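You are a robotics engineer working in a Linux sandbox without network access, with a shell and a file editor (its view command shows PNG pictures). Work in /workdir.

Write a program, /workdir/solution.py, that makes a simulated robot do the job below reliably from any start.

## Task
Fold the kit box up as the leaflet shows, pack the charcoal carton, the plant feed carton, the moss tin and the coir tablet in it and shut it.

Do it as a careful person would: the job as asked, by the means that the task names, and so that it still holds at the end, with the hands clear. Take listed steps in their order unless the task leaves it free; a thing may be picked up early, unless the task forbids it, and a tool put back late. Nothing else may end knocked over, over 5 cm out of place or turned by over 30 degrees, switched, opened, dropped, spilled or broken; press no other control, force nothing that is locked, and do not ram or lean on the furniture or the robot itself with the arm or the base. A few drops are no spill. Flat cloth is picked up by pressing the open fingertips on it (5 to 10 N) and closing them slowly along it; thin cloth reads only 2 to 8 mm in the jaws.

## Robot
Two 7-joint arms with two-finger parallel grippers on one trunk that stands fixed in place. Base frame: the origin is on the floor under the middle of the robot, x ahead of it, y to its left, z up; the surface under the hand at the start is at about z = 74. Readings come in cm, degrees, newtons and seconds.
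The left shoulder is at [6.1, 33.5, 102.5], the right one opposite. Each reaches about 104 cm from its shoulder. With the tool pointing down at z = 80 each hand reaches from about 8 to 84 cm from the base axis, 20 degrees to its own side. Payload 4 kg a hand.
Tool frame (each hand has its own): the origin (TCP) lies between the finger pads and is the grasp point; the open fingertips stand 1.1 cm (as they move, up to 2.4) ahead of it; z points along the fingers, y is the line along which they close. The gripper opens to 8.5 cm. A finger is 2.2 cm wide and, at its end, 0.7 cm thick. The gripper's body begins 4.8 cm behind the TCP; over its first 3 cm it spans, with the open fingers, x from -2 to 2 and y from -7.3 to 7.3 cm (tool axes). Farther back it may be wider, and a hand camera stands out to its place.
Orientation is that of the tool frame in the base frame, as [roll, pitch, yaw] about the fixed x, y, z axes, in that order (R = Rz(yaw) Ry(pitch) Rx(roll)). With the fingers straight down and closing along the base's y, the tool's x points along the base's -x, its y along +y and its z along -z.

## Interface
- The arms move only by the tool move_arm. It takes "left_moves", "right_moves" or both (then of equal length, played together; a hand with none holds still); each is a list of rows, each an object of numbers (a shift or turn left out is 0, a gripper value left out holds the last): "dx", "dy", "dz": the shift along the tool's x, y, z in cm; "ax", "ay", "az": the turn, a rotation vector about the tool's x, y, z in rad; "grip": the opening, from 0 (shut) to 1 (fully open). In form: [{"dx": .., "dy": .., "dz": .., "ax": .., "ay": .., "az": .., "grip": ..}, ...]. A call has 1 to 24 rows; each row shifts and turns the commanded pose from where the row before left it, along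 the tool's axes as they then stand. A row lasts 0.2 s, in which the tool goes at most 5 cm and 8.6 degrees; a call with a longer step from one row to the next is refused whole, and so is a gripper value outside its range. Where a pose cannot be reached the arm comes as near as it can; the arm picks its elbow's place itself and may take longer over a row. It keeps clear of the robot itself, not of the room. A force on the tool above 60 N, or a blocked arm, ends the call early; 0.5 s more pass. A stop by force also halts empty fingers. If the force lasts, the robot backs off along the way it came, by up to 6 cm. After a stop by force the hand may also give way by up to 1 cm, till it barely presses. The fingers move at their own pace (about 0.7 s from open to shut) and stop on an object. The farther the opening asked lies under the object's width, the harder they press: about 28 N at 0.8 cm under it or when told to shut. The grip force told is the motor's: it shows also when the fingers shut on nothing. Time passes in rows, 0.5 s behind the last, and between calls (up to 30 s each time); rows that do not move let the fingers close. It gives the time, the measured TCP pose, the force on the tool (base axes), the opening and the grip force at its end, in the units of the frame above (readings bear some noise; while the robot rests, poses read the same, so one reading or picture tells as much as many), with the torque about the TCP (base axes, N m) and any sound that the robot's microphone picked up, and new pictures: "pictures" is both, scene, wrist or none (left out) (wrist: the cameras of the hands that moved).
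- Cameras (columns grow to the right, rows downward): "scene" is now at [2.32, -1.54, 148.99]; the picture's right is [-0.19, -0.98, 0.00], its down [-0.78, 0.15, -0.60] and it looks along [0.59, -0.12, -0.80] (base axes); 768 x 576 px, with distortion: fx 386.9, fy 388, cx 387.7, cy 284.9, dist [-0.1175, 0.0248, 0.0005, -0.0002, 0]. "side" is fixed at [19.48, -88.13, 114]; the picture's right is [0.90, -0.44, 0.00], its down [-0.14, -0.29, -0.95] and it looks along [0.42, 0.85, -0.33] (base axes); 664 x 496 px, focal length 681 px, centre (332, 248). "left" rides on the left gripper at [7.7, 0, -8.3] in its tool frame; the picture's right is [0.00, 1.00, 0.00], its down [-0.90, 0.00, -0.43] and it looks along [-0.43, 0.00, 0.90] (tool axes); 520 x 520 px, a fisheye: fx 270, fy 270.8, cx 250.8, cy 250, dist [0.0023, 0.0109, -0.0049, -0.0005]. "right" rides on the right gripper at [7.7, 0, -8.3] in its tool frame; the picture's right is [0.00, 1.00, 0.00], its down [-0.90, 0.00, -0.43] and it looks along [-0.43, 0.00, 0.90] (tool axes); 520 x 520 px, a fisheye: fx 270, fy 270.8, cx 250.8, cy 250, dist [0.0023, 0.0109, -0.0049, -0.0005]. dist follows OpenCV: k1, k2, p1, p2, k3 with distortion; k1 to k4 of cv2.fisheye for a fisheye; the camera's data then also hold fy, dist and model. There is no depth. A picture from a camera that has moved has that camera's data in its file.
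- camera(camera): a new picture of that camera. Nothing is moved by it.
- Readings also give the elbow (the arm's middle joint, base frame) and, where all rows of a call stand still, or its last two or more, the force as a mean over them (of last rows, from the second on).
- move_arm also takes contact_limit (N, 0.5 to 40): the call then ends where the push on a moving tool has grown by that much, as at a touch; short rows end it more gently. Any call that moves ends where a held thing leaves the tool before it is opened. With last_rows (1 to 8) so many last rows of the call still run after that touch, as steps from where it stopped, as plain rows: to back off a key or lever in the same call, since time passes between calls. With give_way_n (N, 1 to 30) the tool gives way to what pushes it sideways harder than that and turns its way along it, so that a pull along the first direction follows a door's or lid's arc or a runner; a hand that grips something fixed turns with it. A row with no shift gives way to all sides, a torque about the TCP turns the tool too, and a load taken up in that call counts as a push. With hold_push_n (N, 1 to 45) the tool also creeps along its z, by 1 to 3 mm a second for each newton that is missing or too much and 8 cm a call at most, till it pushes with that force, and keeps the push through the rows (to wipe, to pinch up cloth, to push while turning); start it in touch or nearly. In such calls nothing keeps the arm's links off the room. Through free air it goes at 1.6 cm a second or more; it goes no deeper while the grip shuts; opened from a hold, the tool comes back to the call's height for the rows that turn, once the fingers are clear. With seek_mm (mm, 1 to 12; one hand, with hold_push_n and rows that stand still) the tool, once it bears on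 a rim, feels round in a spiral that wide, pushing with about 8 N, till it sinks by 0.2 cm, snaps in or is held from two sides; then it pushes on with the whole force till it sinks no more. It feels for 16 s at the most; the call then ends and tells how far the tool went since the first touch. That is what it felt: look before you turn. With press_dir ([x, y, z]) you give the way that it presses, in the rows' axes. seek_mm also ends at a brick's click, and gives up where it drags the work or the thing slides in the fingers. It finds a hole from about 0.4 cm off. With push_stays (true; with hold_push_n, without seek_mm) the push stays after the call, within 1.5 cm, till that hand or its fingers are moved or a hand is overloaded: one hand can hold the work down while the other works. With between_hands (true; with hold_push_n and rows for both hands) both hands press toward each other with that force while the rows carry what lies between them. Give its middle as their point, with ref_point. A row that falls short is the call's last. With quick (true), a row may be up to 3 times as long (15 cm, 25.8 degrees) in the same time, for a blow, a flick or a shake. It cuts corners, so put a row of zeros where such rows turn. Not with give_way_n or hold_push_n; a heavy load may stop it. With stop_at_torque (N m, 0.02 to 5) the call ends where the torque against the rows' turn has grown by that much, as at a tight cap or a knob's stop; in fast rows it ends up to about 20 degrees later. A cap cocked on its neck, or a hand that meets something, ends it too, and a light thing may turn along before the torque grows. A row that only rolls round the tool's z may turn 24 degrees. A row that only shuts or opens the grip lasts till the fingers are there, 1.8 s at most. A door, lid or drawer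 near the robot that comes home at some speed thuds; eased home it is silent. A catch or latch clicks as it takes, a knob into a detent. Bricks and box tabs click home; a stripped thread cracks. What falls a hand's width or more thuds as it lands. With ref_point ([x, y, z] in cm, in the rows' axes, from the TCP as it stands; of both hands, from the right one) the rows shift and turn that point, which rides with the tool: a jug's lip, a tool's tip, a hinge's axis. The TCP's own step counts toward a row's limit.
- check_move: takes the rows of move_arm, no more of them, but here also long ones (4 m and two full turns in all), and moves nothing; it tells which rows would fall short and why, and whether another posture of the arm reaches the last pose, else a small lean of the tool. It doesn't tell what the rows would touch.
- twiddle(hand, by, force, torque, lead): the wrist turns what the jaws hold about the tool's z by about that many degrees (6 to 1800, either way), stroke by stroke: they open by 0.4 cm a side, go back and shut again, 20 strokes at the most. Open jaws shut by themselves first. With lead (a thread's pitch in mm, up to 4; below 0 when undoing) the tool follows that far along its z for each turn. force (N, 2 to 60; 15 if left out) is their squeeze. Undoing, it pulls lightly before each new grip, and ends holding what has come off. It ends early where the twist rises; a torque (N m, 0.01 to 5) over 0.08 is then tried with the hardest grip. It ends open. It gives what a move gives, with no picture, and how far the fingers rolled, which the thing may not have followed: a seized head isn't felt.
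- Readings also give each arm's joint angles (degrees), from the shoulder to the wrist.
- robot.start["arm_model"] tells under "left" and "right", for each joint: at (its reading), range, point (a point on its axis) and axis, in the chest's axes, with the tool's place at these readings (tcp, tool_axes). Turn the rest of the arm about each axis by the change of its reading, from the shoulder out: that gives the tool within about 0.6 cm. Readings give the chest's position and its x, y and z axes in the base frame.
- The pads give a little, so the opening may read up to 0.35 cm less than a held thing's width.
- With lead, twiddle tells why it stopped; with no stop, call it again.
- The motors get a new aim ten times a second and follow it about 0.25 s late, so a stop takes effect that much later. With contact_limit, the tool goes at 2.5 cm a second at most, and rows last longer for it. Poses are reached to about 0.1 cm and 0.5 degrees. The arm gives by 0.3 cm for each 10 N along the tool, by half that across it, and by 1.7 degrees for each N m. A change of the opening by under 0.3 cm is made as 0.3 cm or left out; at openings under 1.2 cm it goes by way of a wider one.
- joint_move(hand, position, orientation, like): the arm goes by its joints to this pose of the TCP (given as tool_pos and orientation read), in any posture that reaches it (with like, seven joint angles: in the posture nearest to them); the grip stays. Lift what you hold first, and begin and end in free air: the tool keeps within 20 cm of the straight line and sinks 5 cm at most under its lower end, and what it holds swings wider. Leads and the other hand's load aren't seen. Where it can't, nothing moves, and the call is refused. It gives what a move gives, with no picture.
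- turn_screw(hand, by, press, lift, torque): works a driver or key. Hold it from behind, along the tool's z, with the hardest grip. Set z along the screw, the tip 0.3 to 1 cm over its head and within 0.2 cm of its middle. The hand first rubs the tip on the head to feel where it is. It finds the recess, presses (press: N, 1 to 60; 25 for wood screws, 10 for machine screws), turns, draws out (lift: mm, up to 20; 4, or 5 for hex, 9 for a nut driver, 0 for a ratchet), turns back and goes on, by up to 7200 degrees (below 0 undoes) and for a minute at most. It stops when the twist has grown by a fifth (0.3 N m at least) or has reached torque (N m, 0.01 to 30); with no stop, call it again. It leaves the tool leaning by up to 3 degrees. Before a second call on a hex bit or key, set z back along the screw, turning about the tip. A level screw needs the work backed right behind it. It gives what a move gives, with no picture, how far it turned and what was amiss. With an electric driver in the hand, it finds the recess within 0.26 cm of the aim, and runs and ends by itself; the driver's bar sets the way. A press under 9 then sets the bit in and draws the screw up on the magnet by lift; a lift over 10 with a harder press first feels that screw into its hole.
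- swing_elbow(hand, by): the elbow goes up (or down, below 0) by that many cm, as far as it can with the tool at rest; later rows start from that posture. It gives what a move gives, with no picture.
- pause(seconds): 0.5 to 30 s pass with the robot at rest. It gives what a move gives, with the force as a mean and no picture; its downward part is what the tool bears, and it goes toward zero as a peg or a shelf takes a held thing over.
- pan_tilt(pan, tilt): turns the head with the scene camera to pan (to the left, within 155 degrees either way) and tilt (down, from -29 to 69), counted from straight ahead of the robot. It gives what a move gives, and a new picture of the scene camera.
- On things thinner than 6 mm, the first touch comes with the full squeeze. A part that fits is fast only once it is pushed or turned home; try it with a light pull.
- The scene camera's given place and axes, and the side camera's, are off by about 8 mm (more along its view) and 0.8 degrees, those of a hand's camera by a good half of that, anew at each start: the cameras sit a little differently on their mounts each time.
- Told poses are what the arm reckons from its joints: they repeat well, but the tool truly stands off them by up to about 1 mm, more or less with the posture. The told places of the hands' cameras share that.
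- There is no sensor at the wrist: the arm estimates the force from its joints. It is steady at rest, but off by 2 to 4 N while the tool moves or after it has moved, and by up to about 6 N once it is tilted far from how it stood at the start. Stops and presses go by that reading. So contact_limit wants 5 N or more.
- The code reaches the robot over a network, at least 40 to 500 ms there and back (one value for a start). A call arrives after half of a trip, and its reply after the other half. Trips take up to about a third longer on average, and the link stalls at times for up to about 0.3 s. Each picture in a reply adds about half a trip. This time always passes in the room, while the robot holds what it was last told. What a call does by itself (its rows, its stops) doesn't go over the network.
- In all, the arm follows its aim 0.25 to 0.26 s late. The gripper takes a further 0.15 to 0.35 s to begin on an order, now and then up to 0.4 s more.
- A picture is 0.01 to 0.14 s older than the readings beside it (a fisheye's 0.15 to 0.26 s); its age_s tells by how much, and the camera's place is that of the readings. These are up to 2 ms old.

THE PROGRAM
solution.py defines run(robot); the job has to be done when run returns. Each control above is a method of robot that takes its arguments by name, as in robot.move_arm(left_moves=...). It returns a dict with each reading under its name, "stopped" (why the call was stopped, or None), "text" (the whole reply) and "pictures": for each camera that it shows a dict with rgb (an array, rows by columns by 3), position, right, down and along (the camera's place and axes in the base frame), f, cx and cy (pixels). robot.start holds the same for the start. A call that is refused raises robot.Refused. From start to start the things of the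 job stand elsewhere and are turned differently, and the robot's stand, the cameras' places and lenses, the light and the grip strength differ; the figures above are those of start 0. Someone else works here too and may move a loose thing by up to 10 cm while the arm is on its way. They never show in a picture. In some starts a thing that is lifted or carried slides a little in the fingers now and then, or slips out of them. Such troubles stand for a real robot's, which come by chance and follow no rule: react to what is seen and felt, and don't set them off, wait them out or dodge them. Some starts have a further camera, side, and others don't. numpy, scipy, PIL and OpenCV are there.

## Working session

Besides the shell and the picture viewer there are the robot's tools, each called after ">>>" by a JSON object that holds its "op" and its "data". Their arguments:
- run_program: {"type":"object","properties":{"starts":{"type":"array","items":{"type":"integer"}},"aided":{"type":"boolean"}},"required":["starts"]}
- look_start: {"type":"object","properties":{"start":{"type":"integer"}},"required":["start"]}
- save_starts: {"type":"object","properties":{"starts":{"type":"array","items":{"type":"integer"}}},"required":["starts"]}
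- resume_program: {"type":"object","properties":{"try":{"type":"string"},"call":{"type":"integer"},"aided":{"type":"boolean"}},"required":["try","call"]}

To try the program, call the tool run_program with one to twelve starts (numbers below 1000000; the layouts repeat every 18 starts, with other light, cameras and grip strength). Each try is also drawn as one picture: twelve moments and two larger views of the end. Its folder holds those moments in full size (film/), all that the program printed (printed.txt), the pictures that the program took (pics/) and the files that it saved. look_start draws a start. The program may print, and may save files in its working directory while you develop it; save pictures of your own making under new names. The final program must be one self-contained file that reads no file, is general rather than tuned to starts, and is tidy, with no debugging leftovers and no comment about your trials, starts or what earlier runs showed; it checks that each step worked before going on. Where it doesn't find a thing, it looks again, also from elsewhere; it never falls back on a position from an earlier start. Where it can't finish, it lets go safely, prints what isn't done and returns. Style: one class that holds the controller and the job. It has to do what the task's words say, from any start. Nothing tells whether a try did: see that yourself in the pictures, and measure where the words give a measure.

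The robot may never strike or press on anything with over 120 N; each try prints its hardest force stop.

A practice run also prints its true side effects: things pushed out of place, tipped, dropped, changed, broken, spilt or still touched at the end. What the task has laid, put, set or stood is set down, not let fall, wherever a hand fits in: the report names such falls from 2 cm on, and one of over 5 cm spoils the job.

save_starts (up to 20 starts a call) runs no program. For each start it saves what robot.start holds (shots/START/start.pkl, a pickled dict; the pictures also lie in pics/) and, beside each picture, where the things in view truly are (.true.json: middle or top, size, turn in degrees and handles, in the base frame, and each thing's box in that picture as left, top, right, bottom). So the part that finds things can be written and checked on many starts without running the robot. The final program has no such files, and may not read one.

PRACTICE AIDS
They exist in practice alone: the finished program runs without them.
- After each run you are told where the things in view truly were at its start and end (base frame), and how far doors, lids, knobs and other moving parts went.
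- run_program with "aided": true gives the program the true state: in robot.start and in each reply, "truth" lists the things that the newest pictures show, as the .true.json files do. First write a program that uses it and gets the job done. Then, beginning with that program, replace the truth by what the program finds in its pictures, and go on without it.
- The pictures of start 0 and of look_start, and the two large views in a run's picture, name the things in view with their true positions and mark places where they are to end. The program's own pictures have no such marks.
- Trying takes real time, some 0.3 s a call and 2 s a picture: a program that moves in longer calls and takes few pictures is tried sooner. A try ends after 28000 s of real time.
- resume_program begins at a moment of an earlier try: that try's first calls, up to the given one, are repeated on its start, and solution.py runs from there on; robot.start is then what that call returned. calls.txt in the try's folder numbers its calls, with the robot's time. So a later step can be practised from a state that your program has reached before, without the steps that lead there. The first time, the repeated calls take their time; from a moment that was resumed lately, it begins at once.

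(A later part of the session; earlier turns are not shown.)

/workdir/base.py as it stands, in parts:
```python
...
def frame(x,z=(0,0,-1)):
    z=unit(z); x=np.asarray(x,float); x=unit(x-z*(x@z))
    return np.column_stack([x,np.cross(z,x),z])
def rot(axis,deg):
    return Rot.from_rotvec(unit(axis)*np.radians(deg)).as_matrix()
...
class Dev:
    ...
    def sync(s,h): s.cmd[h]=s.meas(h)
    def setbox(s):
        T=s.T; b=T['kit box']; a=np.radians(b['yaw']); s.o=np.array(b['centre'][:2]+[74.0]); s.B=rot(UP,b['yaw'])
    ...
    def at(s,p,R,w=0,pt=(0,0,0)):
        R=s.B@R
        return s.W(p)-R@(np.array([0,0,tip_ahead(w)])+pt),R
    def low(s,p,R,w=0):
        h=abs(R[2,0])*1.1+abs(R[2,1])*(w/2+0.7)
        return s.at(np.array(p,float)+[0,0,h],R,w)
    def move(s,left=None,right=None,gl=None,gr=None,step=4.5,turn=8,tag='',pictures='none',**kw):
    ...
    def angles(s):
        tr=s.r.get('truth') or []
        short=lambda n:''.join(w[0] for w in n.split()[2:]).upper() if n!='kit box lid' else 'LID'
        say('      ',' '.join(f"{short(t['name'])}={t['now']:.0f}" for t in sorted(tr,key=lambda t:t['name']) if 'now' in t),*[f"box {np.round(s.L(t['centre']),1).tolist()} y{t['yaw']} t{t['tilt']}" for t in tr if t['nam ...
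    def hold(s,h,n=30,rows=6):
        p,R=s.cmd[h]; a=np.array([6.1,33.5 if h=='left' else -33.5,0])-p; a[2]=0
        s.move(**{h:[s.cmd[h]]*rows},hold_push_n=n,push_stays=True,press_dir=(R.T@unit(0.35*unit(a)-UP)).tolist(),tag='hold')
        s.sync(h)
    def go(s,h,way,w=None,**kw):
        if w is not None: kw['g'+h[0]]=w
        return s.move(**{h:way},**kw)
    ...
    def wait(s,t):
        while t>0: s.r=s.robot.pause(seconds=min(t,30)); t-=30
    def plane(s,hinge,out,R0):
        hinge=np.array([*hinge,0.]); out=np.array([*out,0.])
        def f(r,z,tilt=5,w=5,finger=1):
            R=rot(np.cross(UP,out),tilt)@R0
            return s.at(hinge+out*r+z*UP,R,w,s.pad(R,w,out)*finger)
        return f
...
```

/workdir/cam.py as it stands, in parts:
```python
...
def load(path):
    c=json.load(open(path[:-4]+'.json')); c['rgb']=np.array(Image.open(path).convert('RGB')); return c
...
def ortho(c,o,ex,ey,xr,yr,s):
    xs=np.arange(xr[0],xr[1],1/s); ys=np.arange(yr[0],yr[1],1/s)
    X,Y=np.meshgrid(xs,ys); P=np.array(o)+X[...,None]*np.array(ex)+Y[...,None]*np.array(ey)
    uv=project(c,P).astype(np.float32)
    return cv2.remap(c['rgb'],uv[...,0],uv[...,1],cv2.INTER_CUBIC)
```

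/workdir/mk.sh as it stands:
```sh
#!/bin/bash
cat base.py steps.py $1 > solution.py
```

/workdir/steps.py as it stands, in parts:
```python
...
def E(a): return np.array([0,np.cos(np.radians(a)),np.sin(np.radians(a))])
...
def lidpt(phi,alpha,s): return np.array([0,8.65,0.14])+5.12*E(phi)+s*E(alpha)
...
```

```bash
cd /workdir
cat >> steps.py <<'E'
def lidup(d):
    H=rot(U,33)@frame([1,0,0])
    d.go('left',d.at([0,40,22],frame([1,0,0])))
    d.go('right',[d.low(np.array([0,8.65,0.3])+9.6*E(a),H) for a in (1,8,16,24,32,40,50)]+[d.low([0,5,14],H)],step=1.5,tag='lid up',pictures='both'); d.sync('right')
def shut3(d,ph):
    R0=frame([1,0,0]); d.setbox()
    H=lambda lean:rot(U,lean)@R0
    d.go('right',[d.low([0,-7.8,12],H(55)),d.low([0,-7.8,5.6],H(55))],w=0,tag='R top'); d.hold('right',15)
    g=d.plane((0,8.65),(0,1),R0)
    def B(phi,rho,w=3.6,e=20):
        p=rho*E(phi)+E(phi-90)*(0.135+0.7*np.cos(np.radians(phi-e)))
        return g(p[1],p[2]+0.14,90-e,w,-1)
    d.go('left',[g(28,24,50,3.6,-1),B(ph-6,26)],w=3.6); d.sync('left')
    d.go('left',[B(ph-6,22),B(ph-5,19)]+[B(a,r) for a,r in ((40,18),(48,16),(55,13.5),(62,11),(70,8.5),(78,7.5),(86,7.3),(93,7.3))],tag='push up')
    def C(al,s,back=0.05):
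        A=np.array([back,3.7]); k=(lidpt(90,al,s)+0.135*E(al-90))[1:]-[8.65,0]-A; w=np.linalg.norm(k)
        return g(*A,np.degrees(np.arctan2(k[1],-k[0])),w,1),w
    def cup(*a,**kw):
        p,w=C(*a)
        for _ in range(2):
            if not d.go('left',p,w=w,tag=f'cup {a}',**kw): break
    cup(118,2.6); cup(128,4.5); cup(138,6); cup(148,7); cup(160,7.3,0.3,pictures='scene')
    Q=lambda v,z:d.at([0,v-0.35,z-0.6],H(60))
    d.go('right',[d.low([0,-8.2,6.1],H(55)),Q(-10,7),Q(-12.5,7.5)],step=0.8,tag='R out',pictures='both'); d.sync('right')
    d.go('right',[Q(-12,10),Q(-9.3,10.1),Q(-8,9.6),Q(-7,9.2),Q(-5.9,8.9)],step=0.8,tag='flap in',pictures='both')
    p,w=C(169,7.3,0.2)
    d.move(left=p,right=Q(-6.7,6.9),step=0.6,tag='tuck',pictures='both')
    p,w=C(175,7.3,0.1)
    d.move(left=p,right=Q(-7,6.9),step=0.6,tag='tuck',pictures='both')
    d.go('right',[Q(-10,7.5),d.low([0,-9,11],H(45)),d.low([0,-5,10],H(30))],tag='R over',pictures='both'); d.sync('right')
    d.go('right',[d.low([0,-5,z],H(30)) for z in (9,8,7,6.3,5.7,5.2,5.0,5.0)],tag='press',pictures='both')
    d.wait(8)
    d.go('left',[g(1.5,5.5,30,8.3,1),g(8,14,30,8.3,1)],tag='L off',pictures='scene')
    d.go('right',[d.low([0,-5,z],H(30)) for z in (5.4,6,6.5,7)],tag='R off',pictures='scene')
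    d.go('right',d.low([0,-8,14],H(30)),tag='R off',pictures='both')
    for i in range(3): d.wait(8); d.go('right',d.cmd['right'],pictures='scene')
E
cat > e4.py <<'E'
def run(robot):
    d=Dev(robot); d.setbox(); d.o[1]-=1.2; d.angles(); lidup(d); shut3(d,30)
E
./mk.sh e4.py; grep -n " 415\.\| 414\." runs/026_start27/calls.txt
```

```text
164:164 414.7 s move_arm
```

>>> {"op": "resume_program", "data": {"try": "026_start27", "call": 164, "aided": true}}

```text
start 27: the program ran to its end; ended at 501 s after 27 calls; force stops 0; side effects: none; picture: runs/027_start27/film.png
truly, at the start (base frame, cm): kit box middle [48.0, 14.9, 74.1], turned 0.0 degrees; charcoal carton middle [57.2, -17.0, 75.0], turned 52.0 degrees; kit box inside top [48.0, 15.1, 74.3], turned 0.0 degrees; plant feed carton middle [67.8, -2.1, 75.0], turned 29.0 degrees; moss tin middle [39.6, -15.4, 75.0], turned -25.0 degrees; coir tablet middle [53.9, -8.9, 74.9], turned -6.0 degrees; kit box right side middle [58.7, 14.9, 74.1], turned to -0.0 degrees (shut 90.0, open 0.0); kit box back wall middle [48.0, 26.1, 74.1], turned to -0.0 degrees (shut 90.0, open 0.0); kit box right back ear middle [58.7, 26.1, 74.1], turned to 0.0 degrees (shut 90.0, open 0.0); kit box front wall middle [48.1, 3.7, 74.1], turned to -0.0 degrees (shut 90.0, open 0.0); kit box left side middle [37.3, 14.8, 74.1], turned to -0.0 degrees (shut 90.0, open 0.0); kit box right front ear middle [58.8, 3.7, 74.1], turned to -0.0 degrees (shut 90.0, open 0.0); kit box left back ear middle [37.3, 26.0, 74.1], turned to 0.0 degrees (shut 90.0, open 0.0); kit box wall top middle [48.1, 0.8, 74.1], turned to -0.0 degrees (shut 90.0, open 0.0); kit box left front ear middle [37.4, 3.6, 74.1],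 turned to -0.0 degrees (shut 90.0, open 0.0); kit box lid middle [47.9, 36.8, 74.1], turned to 0.0 degrees (shut 90.0, open 0.0)
truly, at the end (base frame, cm): kit box middle [47.0, 13.1, 74.1], turned -1.0 degrees; charcoal carton middle [57.2, -17.0, 75.0], turned 52.0 degrees; kit box inside top [47.0, 13.2, 74.3], turned -1.0 degrees; plant feed carton middle [67.8, -2.1, 75.0], turned 29.0 degrees; moss tin middle [39.6, -15.4, 75.0], turned -25.0 degrees; coir tablet middle [53.9, -8.9, 74.9], turned -6.0 degrees; kit box wall top middle [46.9, 4.7, 79.2], turned to 91.8 degrees (shut 90.0, open 0.0); kit box lid flap middle [46.9, 5.5, 76.8], turned to 86.3 degrees (shut 90.0, open 0.0); kit box front wall middle [46.8, 4.4, 76.7], turned to 89.4 degrees (shut 90.0, open 0.0); kit box inner wall middle [46.9, 5.1, 76.7], turned to 87.4 degrees (shut 90.0, open 0.0); kit box right front ear middle [52.1, 4.7, 76.7], turned to 89.6 degrees (shut 90.0, open 0.0); kit box lid middle [47.0, 13.8, 79.1], turned to 93.5 degrees (shut 90.0, open 0.0); kit box back wall middle [47.1, 21.8, 76.7], turned to 87.6 degrees (shut 90.0, open 0.0); kit box left back ear middle [41.8, 21.5, 76.7], turned to 89.4 degrees (shut 90.0, open 0.0); kit box right back ear middle [52.4, 21.3, 76.7], turned to 89.4 degrees (shut 90.0, open 0.0); kit box right lid wing middle [54.5, 13.4, 77.1], turned to 95.5 degrees (shut 90.0, open 0.0)
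truly, parts that move: kit box right side turns from 90 (shut) to 0 (open) degrees: -0 at the start, -0 to 89.6 on the way, 89.5 at the end; kit box back wall turns from 90 (shut) to 0 (open) degrees: -0 at the start, -0 to 90.5 on the way, 87.6 at the end; kit box right back ear turns from 90 (shut) to 0 (open) degrees: 0 at the start, 0 to 90.1 on the way, 89.4 at the end; kit box front wall turns from 90 (shut) to 0 (open) degrees: -0 at the start, -0 to 90.5 on the way, 89.4 at the end; kit box left side turns from 90 (shut) to 0 (open) degrees: -0 at the start, -0 to 89.7 on the way, 89.6 at the end; kit box right front ear turns from 90 (shut) to 0 (open) degrees: -0 at the start, -0 to 90 on the way, 89.6 at the end; kit box left back ear turns from 90 (shut) to 0 (open) degrees: 0 at the start, 0 to 90.2 on the way, 89.4 at the end; kit box wall top turns from 90 (shut) to 0 (open) degrees: -0 at the start, -0 to 91.8 on the way, 91.8 at the end
```

```bash
cd /workdir; ./lg2 027 | sed 's/ [LR]S=[0-9]*//g'
```

```text
       BW=30 LLW=92 LF=70 RLW=96 box [0.0, 1.2, 4.4] y0.0 t30
419s : L [0.03, 40.02, 21.91] w0.0 e0.10/0 Fl[0, -3, 1] Fr[-2, 1, 33]
423s lid up: Fl[-1, -2, 0] R [-0.37, 4.46, 11.36] w0.0 e3.03/2 Fr[0, 0, -2]
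       BW=30 box [-0.2, -0.7, 0.1] y0.0 t0
425s R top: Fl[-1, -2, 1] R [0.03, -7.76, 6.18] w0.0 e0.06/0 Fr[-1, 0, -1]
427s hold: Fl[-1, -2, 2] R [-0.04, -7.91, 5.66] w0.0 e0.55/1 Fr[1, 1, 15]
431s : L [0.08, 33.34, 8.27] w3.6 e0.08/0 Fl[-1, -1, 4] Fr[1, 1, 15]
434s push up: L [-0.07, 9.27, 5.68] w3.6 e0.11/0 Fl[-3, 1, 4] Fr[1, 1, 16]
436s cup (118, 2.6): L [-0.05, 8.46, 5.64] w4.1 e0.33/0 Fl[-1, 6, 4] Fr[1, -1, 16]
438s cup (128, 4.5): L [-0.0, 7.52, 6.22] w6.1 e0.17/1 Fl[-1, 3, 4] Fr[1, -3, 15]
439s cup (138, 6): L [-0.06, 6.71, 6.54] w7.6 e0.16/0 Fl[-2, 2, 2] Fr[1, -3, 16]
440s cup (148, 7): L [-0.04, 5.84, 6.4] w8.1 e0.08/0 Fl[-1, 1, 2] Fr[2, -1, 16]
441s cup (160, 7.3, 0.3): L [-0.07, 5.44, 5.82] w8.2 e0.11/0 Fl[-2, 2, 6] Fr[3, 0, 16]
       BW=90 LID=68 LF=69 box [0.0, -0.1, 0.1] y0.0 t0
444s R out: Fl[-1, -1, 2] R [-0.26, -13.05, 6.0] w0.0 e0.93/1 Fr[1, 0, -2]
       BW=90 LLW=92 LID=69 LF=65 box [0.0, -0.6, 0.1] y-1.0 t0
448s flap in: Fl[-1, 2, 3] R [0.04, -6.39, 8.41] w0.0 e0.19/0 Fr[1, -4, -2]
       BW=86 LID=75 LF=118 RLW=96 box [0.0, -0.1, 0.1] y-1.0 t0
450s tuck: L [-0.01, 5.25, 5.25] w8.2 e0.07/0 Fl[-2, 1, 4] R [-0.01, -7.1, 6.39] w0.0 e0.10/0 Fr[-1, -2, -1]
       BW=87 LID=81 LF=107 RLW=96 box [0.0, 0.0, 0.1] y-1.0 t0
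451s tuck: L [0.01, 5.19, 5.17] w8.3 e0.13/1 Fl[-1, 2, 5] R [-0.07, -7.38, 6.35] w0.0 e0.08/0 Fr[-1, -2, -2]
       BW=87 LID=84 LF=98 RLW=96 box [0.0, 0.0, 0.1] y-1.0 t0
454s R over: Fl[-1, 0, 1] R [-0.0, -4.96, 10.38] w0.0 e0.04/0 Fr[-1, 0, 0]
       BW=87 LLW=92 LID=86 LF=91 RLW=96 box [0.0, -0.5, 0.1] y-1.0 t0
458s press: Fl[-1, -1, 0] R [0.01, -5.06, 5.4] w0.0 e0.07/0 Fr[0, 1, 0]
       BW=88 LID=94 LF=86 RLW=96 box [0.0, -0.5, 0.1] y-1.0 t0
468s L off: L [-0.03, 13.09, 16.0] w8.3 e0.09/0 Fl[0, -1, 2] Fr[0, 1, 0]
       LLW=92 LID=94 LF=86 RLW=96 box [0.0, -0.5, 0.1] y-1.0 t0
470s R off: Fl[0, -1, 2] R [-0.04, -5.07, 7.39] w0.0 e0.08/0 Fr[-2, 0, -1]
       LLW=92 LID=94 LF=86 RLW=96 box [0.0, -0.5, 0.1] y-1.0 t0
471s R off: Fl[0, -1, 1] R [0.07, -7.99, 14.49] w0.0 e0.16/0 Fr[-1, 0, -2]
       BW=88 LID=94 LF=86 RLW=96 box [0.0, -0.5, 0.1] y-1.0 t0
481s : Fl[0, -1, 1] R [-0.02, -8.01, 14.39] w0.0 e0.05/0 Fr[-1, 0, -2]
       BW=88 LID=94 LF=86 RLW=96 box [0.0, -0.5, 0.1] y-1.0 t0
491s : Fl[0, -1, 1] R [-0.02, -8.01, 14.39] w0.0 e0.05/0 Fr[-1, 0, -2]
       BW=88 LID=94 LF=86 RLW=96 box [0.0, -0.5, 0.1] y-1.0 t0
501s : Fl[0, 0, 1] R [-0.02, -8.01, 14.39] w0.0 e0.05/0 Fr[-1, 0, -2]
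       BW=88 LID=94 LF=86 RLW=96 box [0.0, -0.5, 0.1] y-1.0 t0
```

```bash
cd /workdir
cp steps.py steps_ctx3.py; ls runs/027_start27/pics | grep png | tr '\n' ' '; python3 - <<'E'
from PIL import Image
import glob
fs=sorted(glob.glob('/workdir/runs/027_start27/pics/*_right.png'))
print(fs)
o=Image.new('RGB',(1560,1040))
for i,f in enumerate(fs[1:3]+fs[4:8]): o.paste(Image.open(f),(520*(i%3),520*(i//3)))
o.resize((1170,780)).save('/workdir/tmp/v.png')
E
```

```text
210_scene.png 212_right.png 212_scene.png 221_scene.png 222_right.png 222_scene.png 223_right.png 223_scene.png 224_left.png 224_right.png 224_scene.png 225_left.png 225_right.png 225_scene.png 226_right.png 226_scene.png 227_right.png 227_scene.png 229_scene.png 230_scene.png 231_right.png 231_scene.png 233_scene.png 235_scene.png 237_scene.png ['/workdir/runs/027_start27/pics/212_right.png', '/workdir/runs/027_start27/pics/222_right.png', '/workdir/runs/027_start27/pics/223_right.png', '/workdir/runs/027_start27/pics/224_right.png', '/workdir/runs/027_start27/pics/225_right.png', '/workdir/runs/027_start27/pics/226_right.png', '/workdir/runs/027_start27/pics/227_right.png', '/workdir/runs/027_start27/pics/231_right.png']
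```

View /workdir/tmp/v.png

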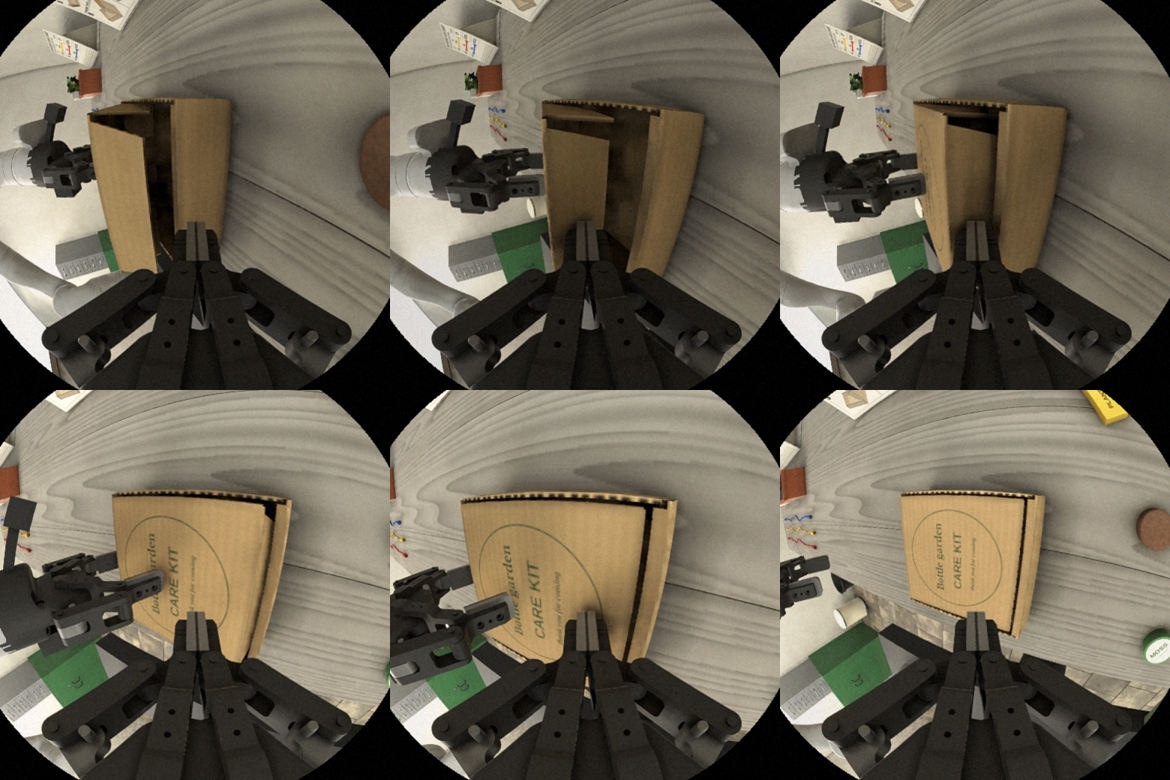

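```bash
cd /workdir && cat > tmp/o2.py <<'E'
import sys; sys.path.insert(0,'/workdir')
from cam import *
from PIL import ImageDraw
ims=[]
for n in range(18):
    c=load(f'shots/{n}/pics/000_scene.png')
    a=ortho(c,[0,0,74],[0,-1,0],[-1,0,0],(-95,45),(-105,-15),2.6)
    im=Image.fromarray(a); d=ImageDraw.Draw(im); d.text((3,3),str(n),fill=(255,255,0))
    for x in (30,50,70,90): d.line([(0,(105-x)*2.6),(8,(105-x)*2.6)],fill=(255,0,0))
    for y in (-20,0,20,40,60,80): d.line([((95-y)*2.6,226),((95-y)*2.6,234)],fill=(255,0,0))
    ims.append(im)
w,h=ims[0].size; o=Image.new('RGB',(w*4,h*5))
for i,a in enumerate(ims): o.paste(a,(w*(i%4),h*(i//4)))
o.save('tmp/v.png'); print(o.size)
E
python3 tmp/o2.py; python3 - <<'E'
import json,numpy as np
for n in range(18):
    T={}
    for cam in ('scene','left','right','side'):
        try: j=json.load(open(f'/workdir/shots/{n}/pics/000_{cam}.true.json'))
        except Exception: continue
        for t in (j if isinstance(j,list) else j.get('things',j)): T[t['name']]=t
    b=T['kit box']; s=f"{n}: box {b['centre'][0]:.0f},{b['centre'][1]:.0f},{b['yaw']:.0f} |"
    for k in ('charcoal carton','plant feed carton','moss tin','coir tablet'):
        t=T.get(k); s+=f" {k[:4]} {t['centre'][0]:.0f},{t['centre'][1]:.0f}" if t else f' {k[:4]} ?'
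    print(s,[k for k in T if 'kit box' not in k and k not in ('charcoal carton','plant feed carton','moss tin','coir tablet')][:3])
E
```

```text
(1460, 1175)
0: box 55,7,22 | char 60,-23 plan 76,-32 moss 48,-24 coir 54,-34 []
1: box 46,15,35 | char 67,-11 plan 42,-10 moss 55,-9 coir 57,-19 ['box leaflet']
2: box 55,28,-7 | char 43,-11 plan 77,-6 moss 48,-2 coir 58,2 []
3: box 56,10,23 | char 63,-18 plan 88,-10 moss 45,-15 coir 54,-12 []
4: box 58,10,17 | char 66,-16 plan 82,-8 moss 52,-19 coir 90,-10 []
5: box 59,13,30 | char 75,-7 plan 61,-21 moss 50,-18 coir 83,-27 []
6: box 48,13,13 | char 67,-4 plan 64,-17 moss 42,-17 coir 80,-14 []
7: box 56,25,0 | char 45,-14 plan 57,-2 moss 46,-2 coir 65,-5 []
8: box 57,3,-24 | char 66,-19 plan 74,-13 moss 73,-25 coir 78,1 []
9: box 48,15,0 | char 57,-17 plan 68,-2 moss 40,-15 coir 54,-9 []
10: box 60,11,-6 | char 60,-24 plan 80,-8 moss 53,-15 coir 71,-17 []
11: box 51,7,-28 | char 48,-20 plan 63,-27 moss 50,-28 coir 67,-16 []
12: box 65,9,26 | char 56,-34 plan 70,-23 moss 53,-25 coir 76,-14 []
13: box 54,16,-3 | char 72,-4 plan 67,-16 moss 56,-19 coir 52,-10 []
14: box 63,8,-1 | char 62,-24 plan 46,-29 moss 41,-16 coir 71,-21 []
15: box 51,20,41 | char 66,-18 plan 65,-2 moss 52,-6 coir 44,-13 []
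16: box 55,25,39 | char 65,-8 plan 62,-1 moss 50,-12 coir 44,7 []
17: box 49,15,8 | char 60,-14 plan 78,-6 moss 49,-11 coir 69,-2 []
```

View /workdir/tmp/v.png

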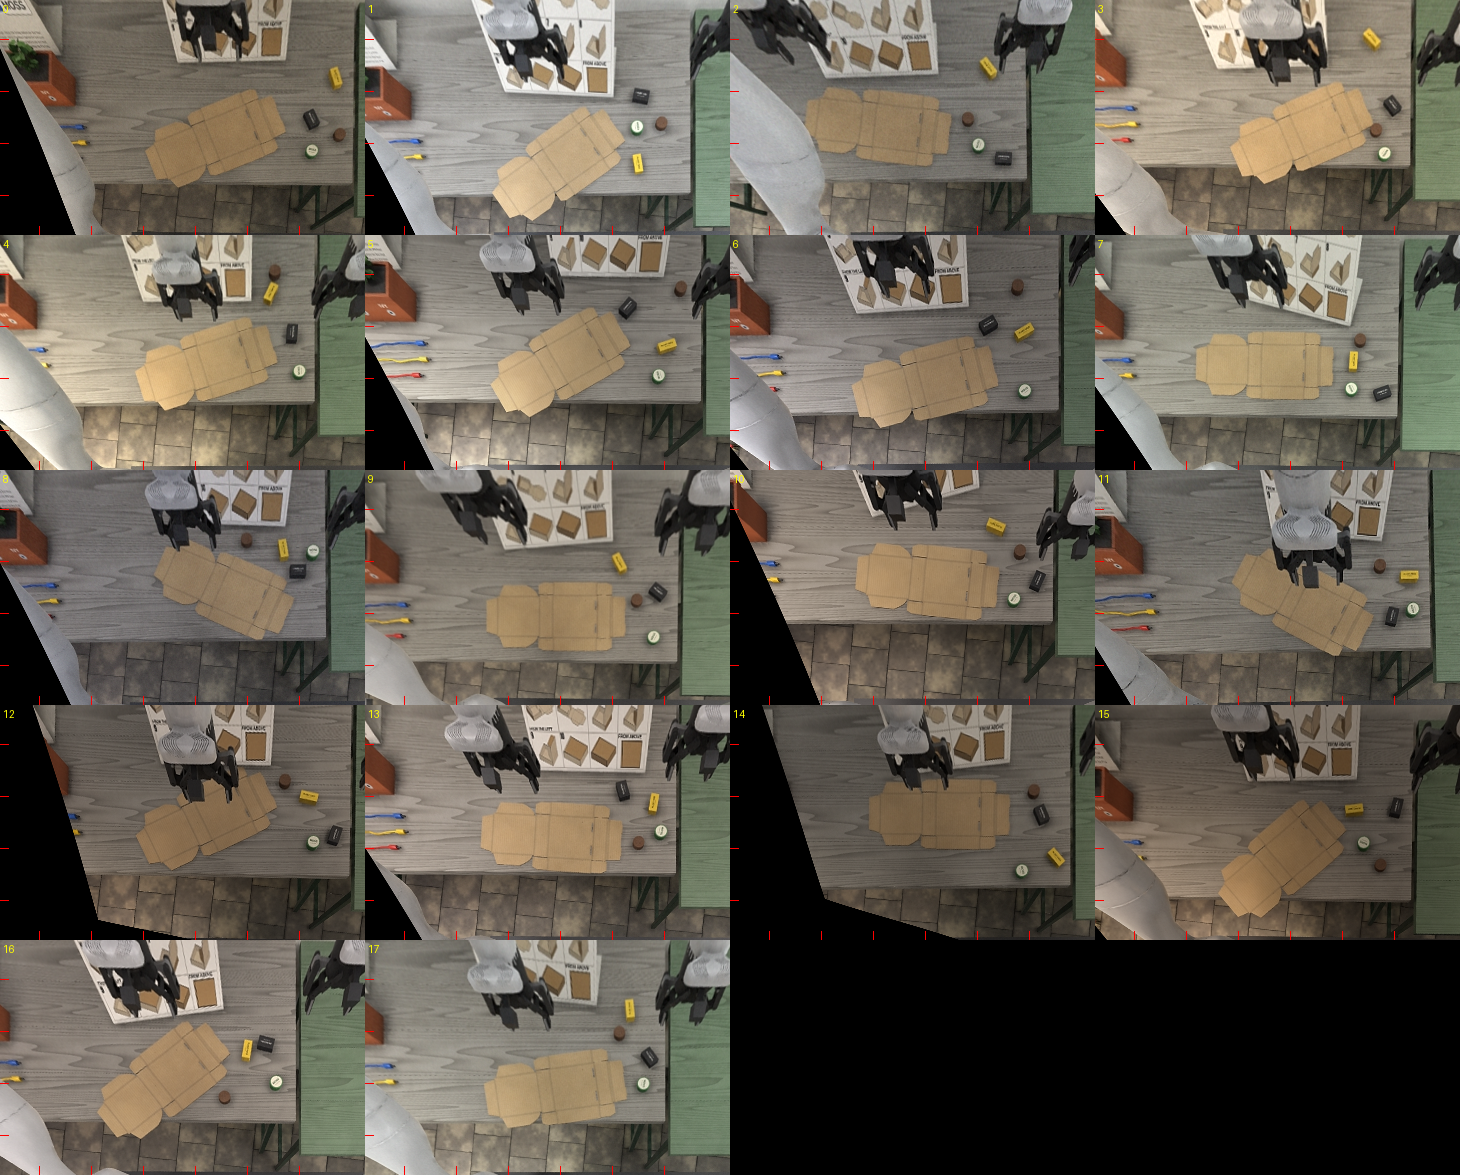

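```bash
cd /workdir && grep -h "passed its limit" runs/021_start17/log.txt runs/021_start9/log.txt | cut -c100-700; sed -n 106,112p runs/021_start9/log.txt | cut -c1-140; cat > tmp/prof.py <<'E'
import sys; sys.path.insert(0,'/workdir')
from cam import *
import matplotlib; matplotlib.use('Agg'); import matplotlib.pyplot as plt
fig,ax=plt.subplots(3,6,figsize=(15,7))
for n in range(18):
    c=load(f'shots/{n}/pics/000_scene.png')
    a=ortho(c,[0,0,74],[1,0,0],[0,1,0],(20,60),(-15,45),5).astype(float)
    s=a.sum(2)+1; ch=(a[...,0]-a[...,2])/s
    x=np.arange(20,60,.2); A=ax.flat[n]; A.plot(x,np.median(s,0)/3); A.plot(x,np.percentile(s,85,0)/3); A.plot(x,np.median(ch,0)*500); A.set_title(n,fontsize=8)
plt.tight_layout(); plt.savefig('tmp/v.png',dpi=80)
E
python3 tmp/prof.py
```

```text
t hand): the force on the tool passed its limit at 60 N (the readings are from after the stop); the commanded pose is now the measured one | stops so far: 1, the hardest at 60 N
ight hand): the force on the tool passed its limit at 60 N (the readings are from after the stop); the commanded pose is now the measured one | stops so far: 1, the hardest at 60 N
206s : Fl[1, -1, 41] R [-0.99, -18.92, 11.4] w5.0 e0.03/0 Fr[-1, -3, 0]
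209s raise: Fl[1, -2, 41] R [-1.03, -6.68, 10.61] w5.0 e0.09/0 Fr[-1, -4, 1]
       BW=0 FW=85 IW=6 LBE=85 LFE=89 LS=86 RBE=85 RFE=89 RS=86 WT=7 box [0.0, 0.0, 0.1] y0.0 t0
214s release: Fl[2, -2, 41] R [-1.04, -20.57, 6.68] w5.0 e0.14/0 Fr[-1, -3, 2]
       BW=0 FW=44 IW=1 LBE=85 LFE=84 LS=86 RBE=85 RFE=85 RS=86 WT=1 box [0.0, 0.0, 0.1] y0.0 t0
215s B up: Fl[-3, 2, 5] R [-0.92, -18.15, 4.72] w5.5 e7.80/0 Fr[-1, -3, 1] STOP stopped in row 3 (right hand): the force on the tool passed 
       BW=0 FW=44 IW=1 LBE=85 LFE=84 LS=86 RBE=85 RFE=85 RS=86 WT=1 box [-0.1, 0.2, 0.1] y0.0 t0Traceback (most recent call last):
  File "/workdir/tmp/prof.py", line 3, in <module>
    import matplotlib; matplotlib.use('Agg'); import matplotlib.pyplot as plt
    ^^^^^^^^^^^^^^^^^
ModuleNotFoundError: No module named 'matplotlib'
```

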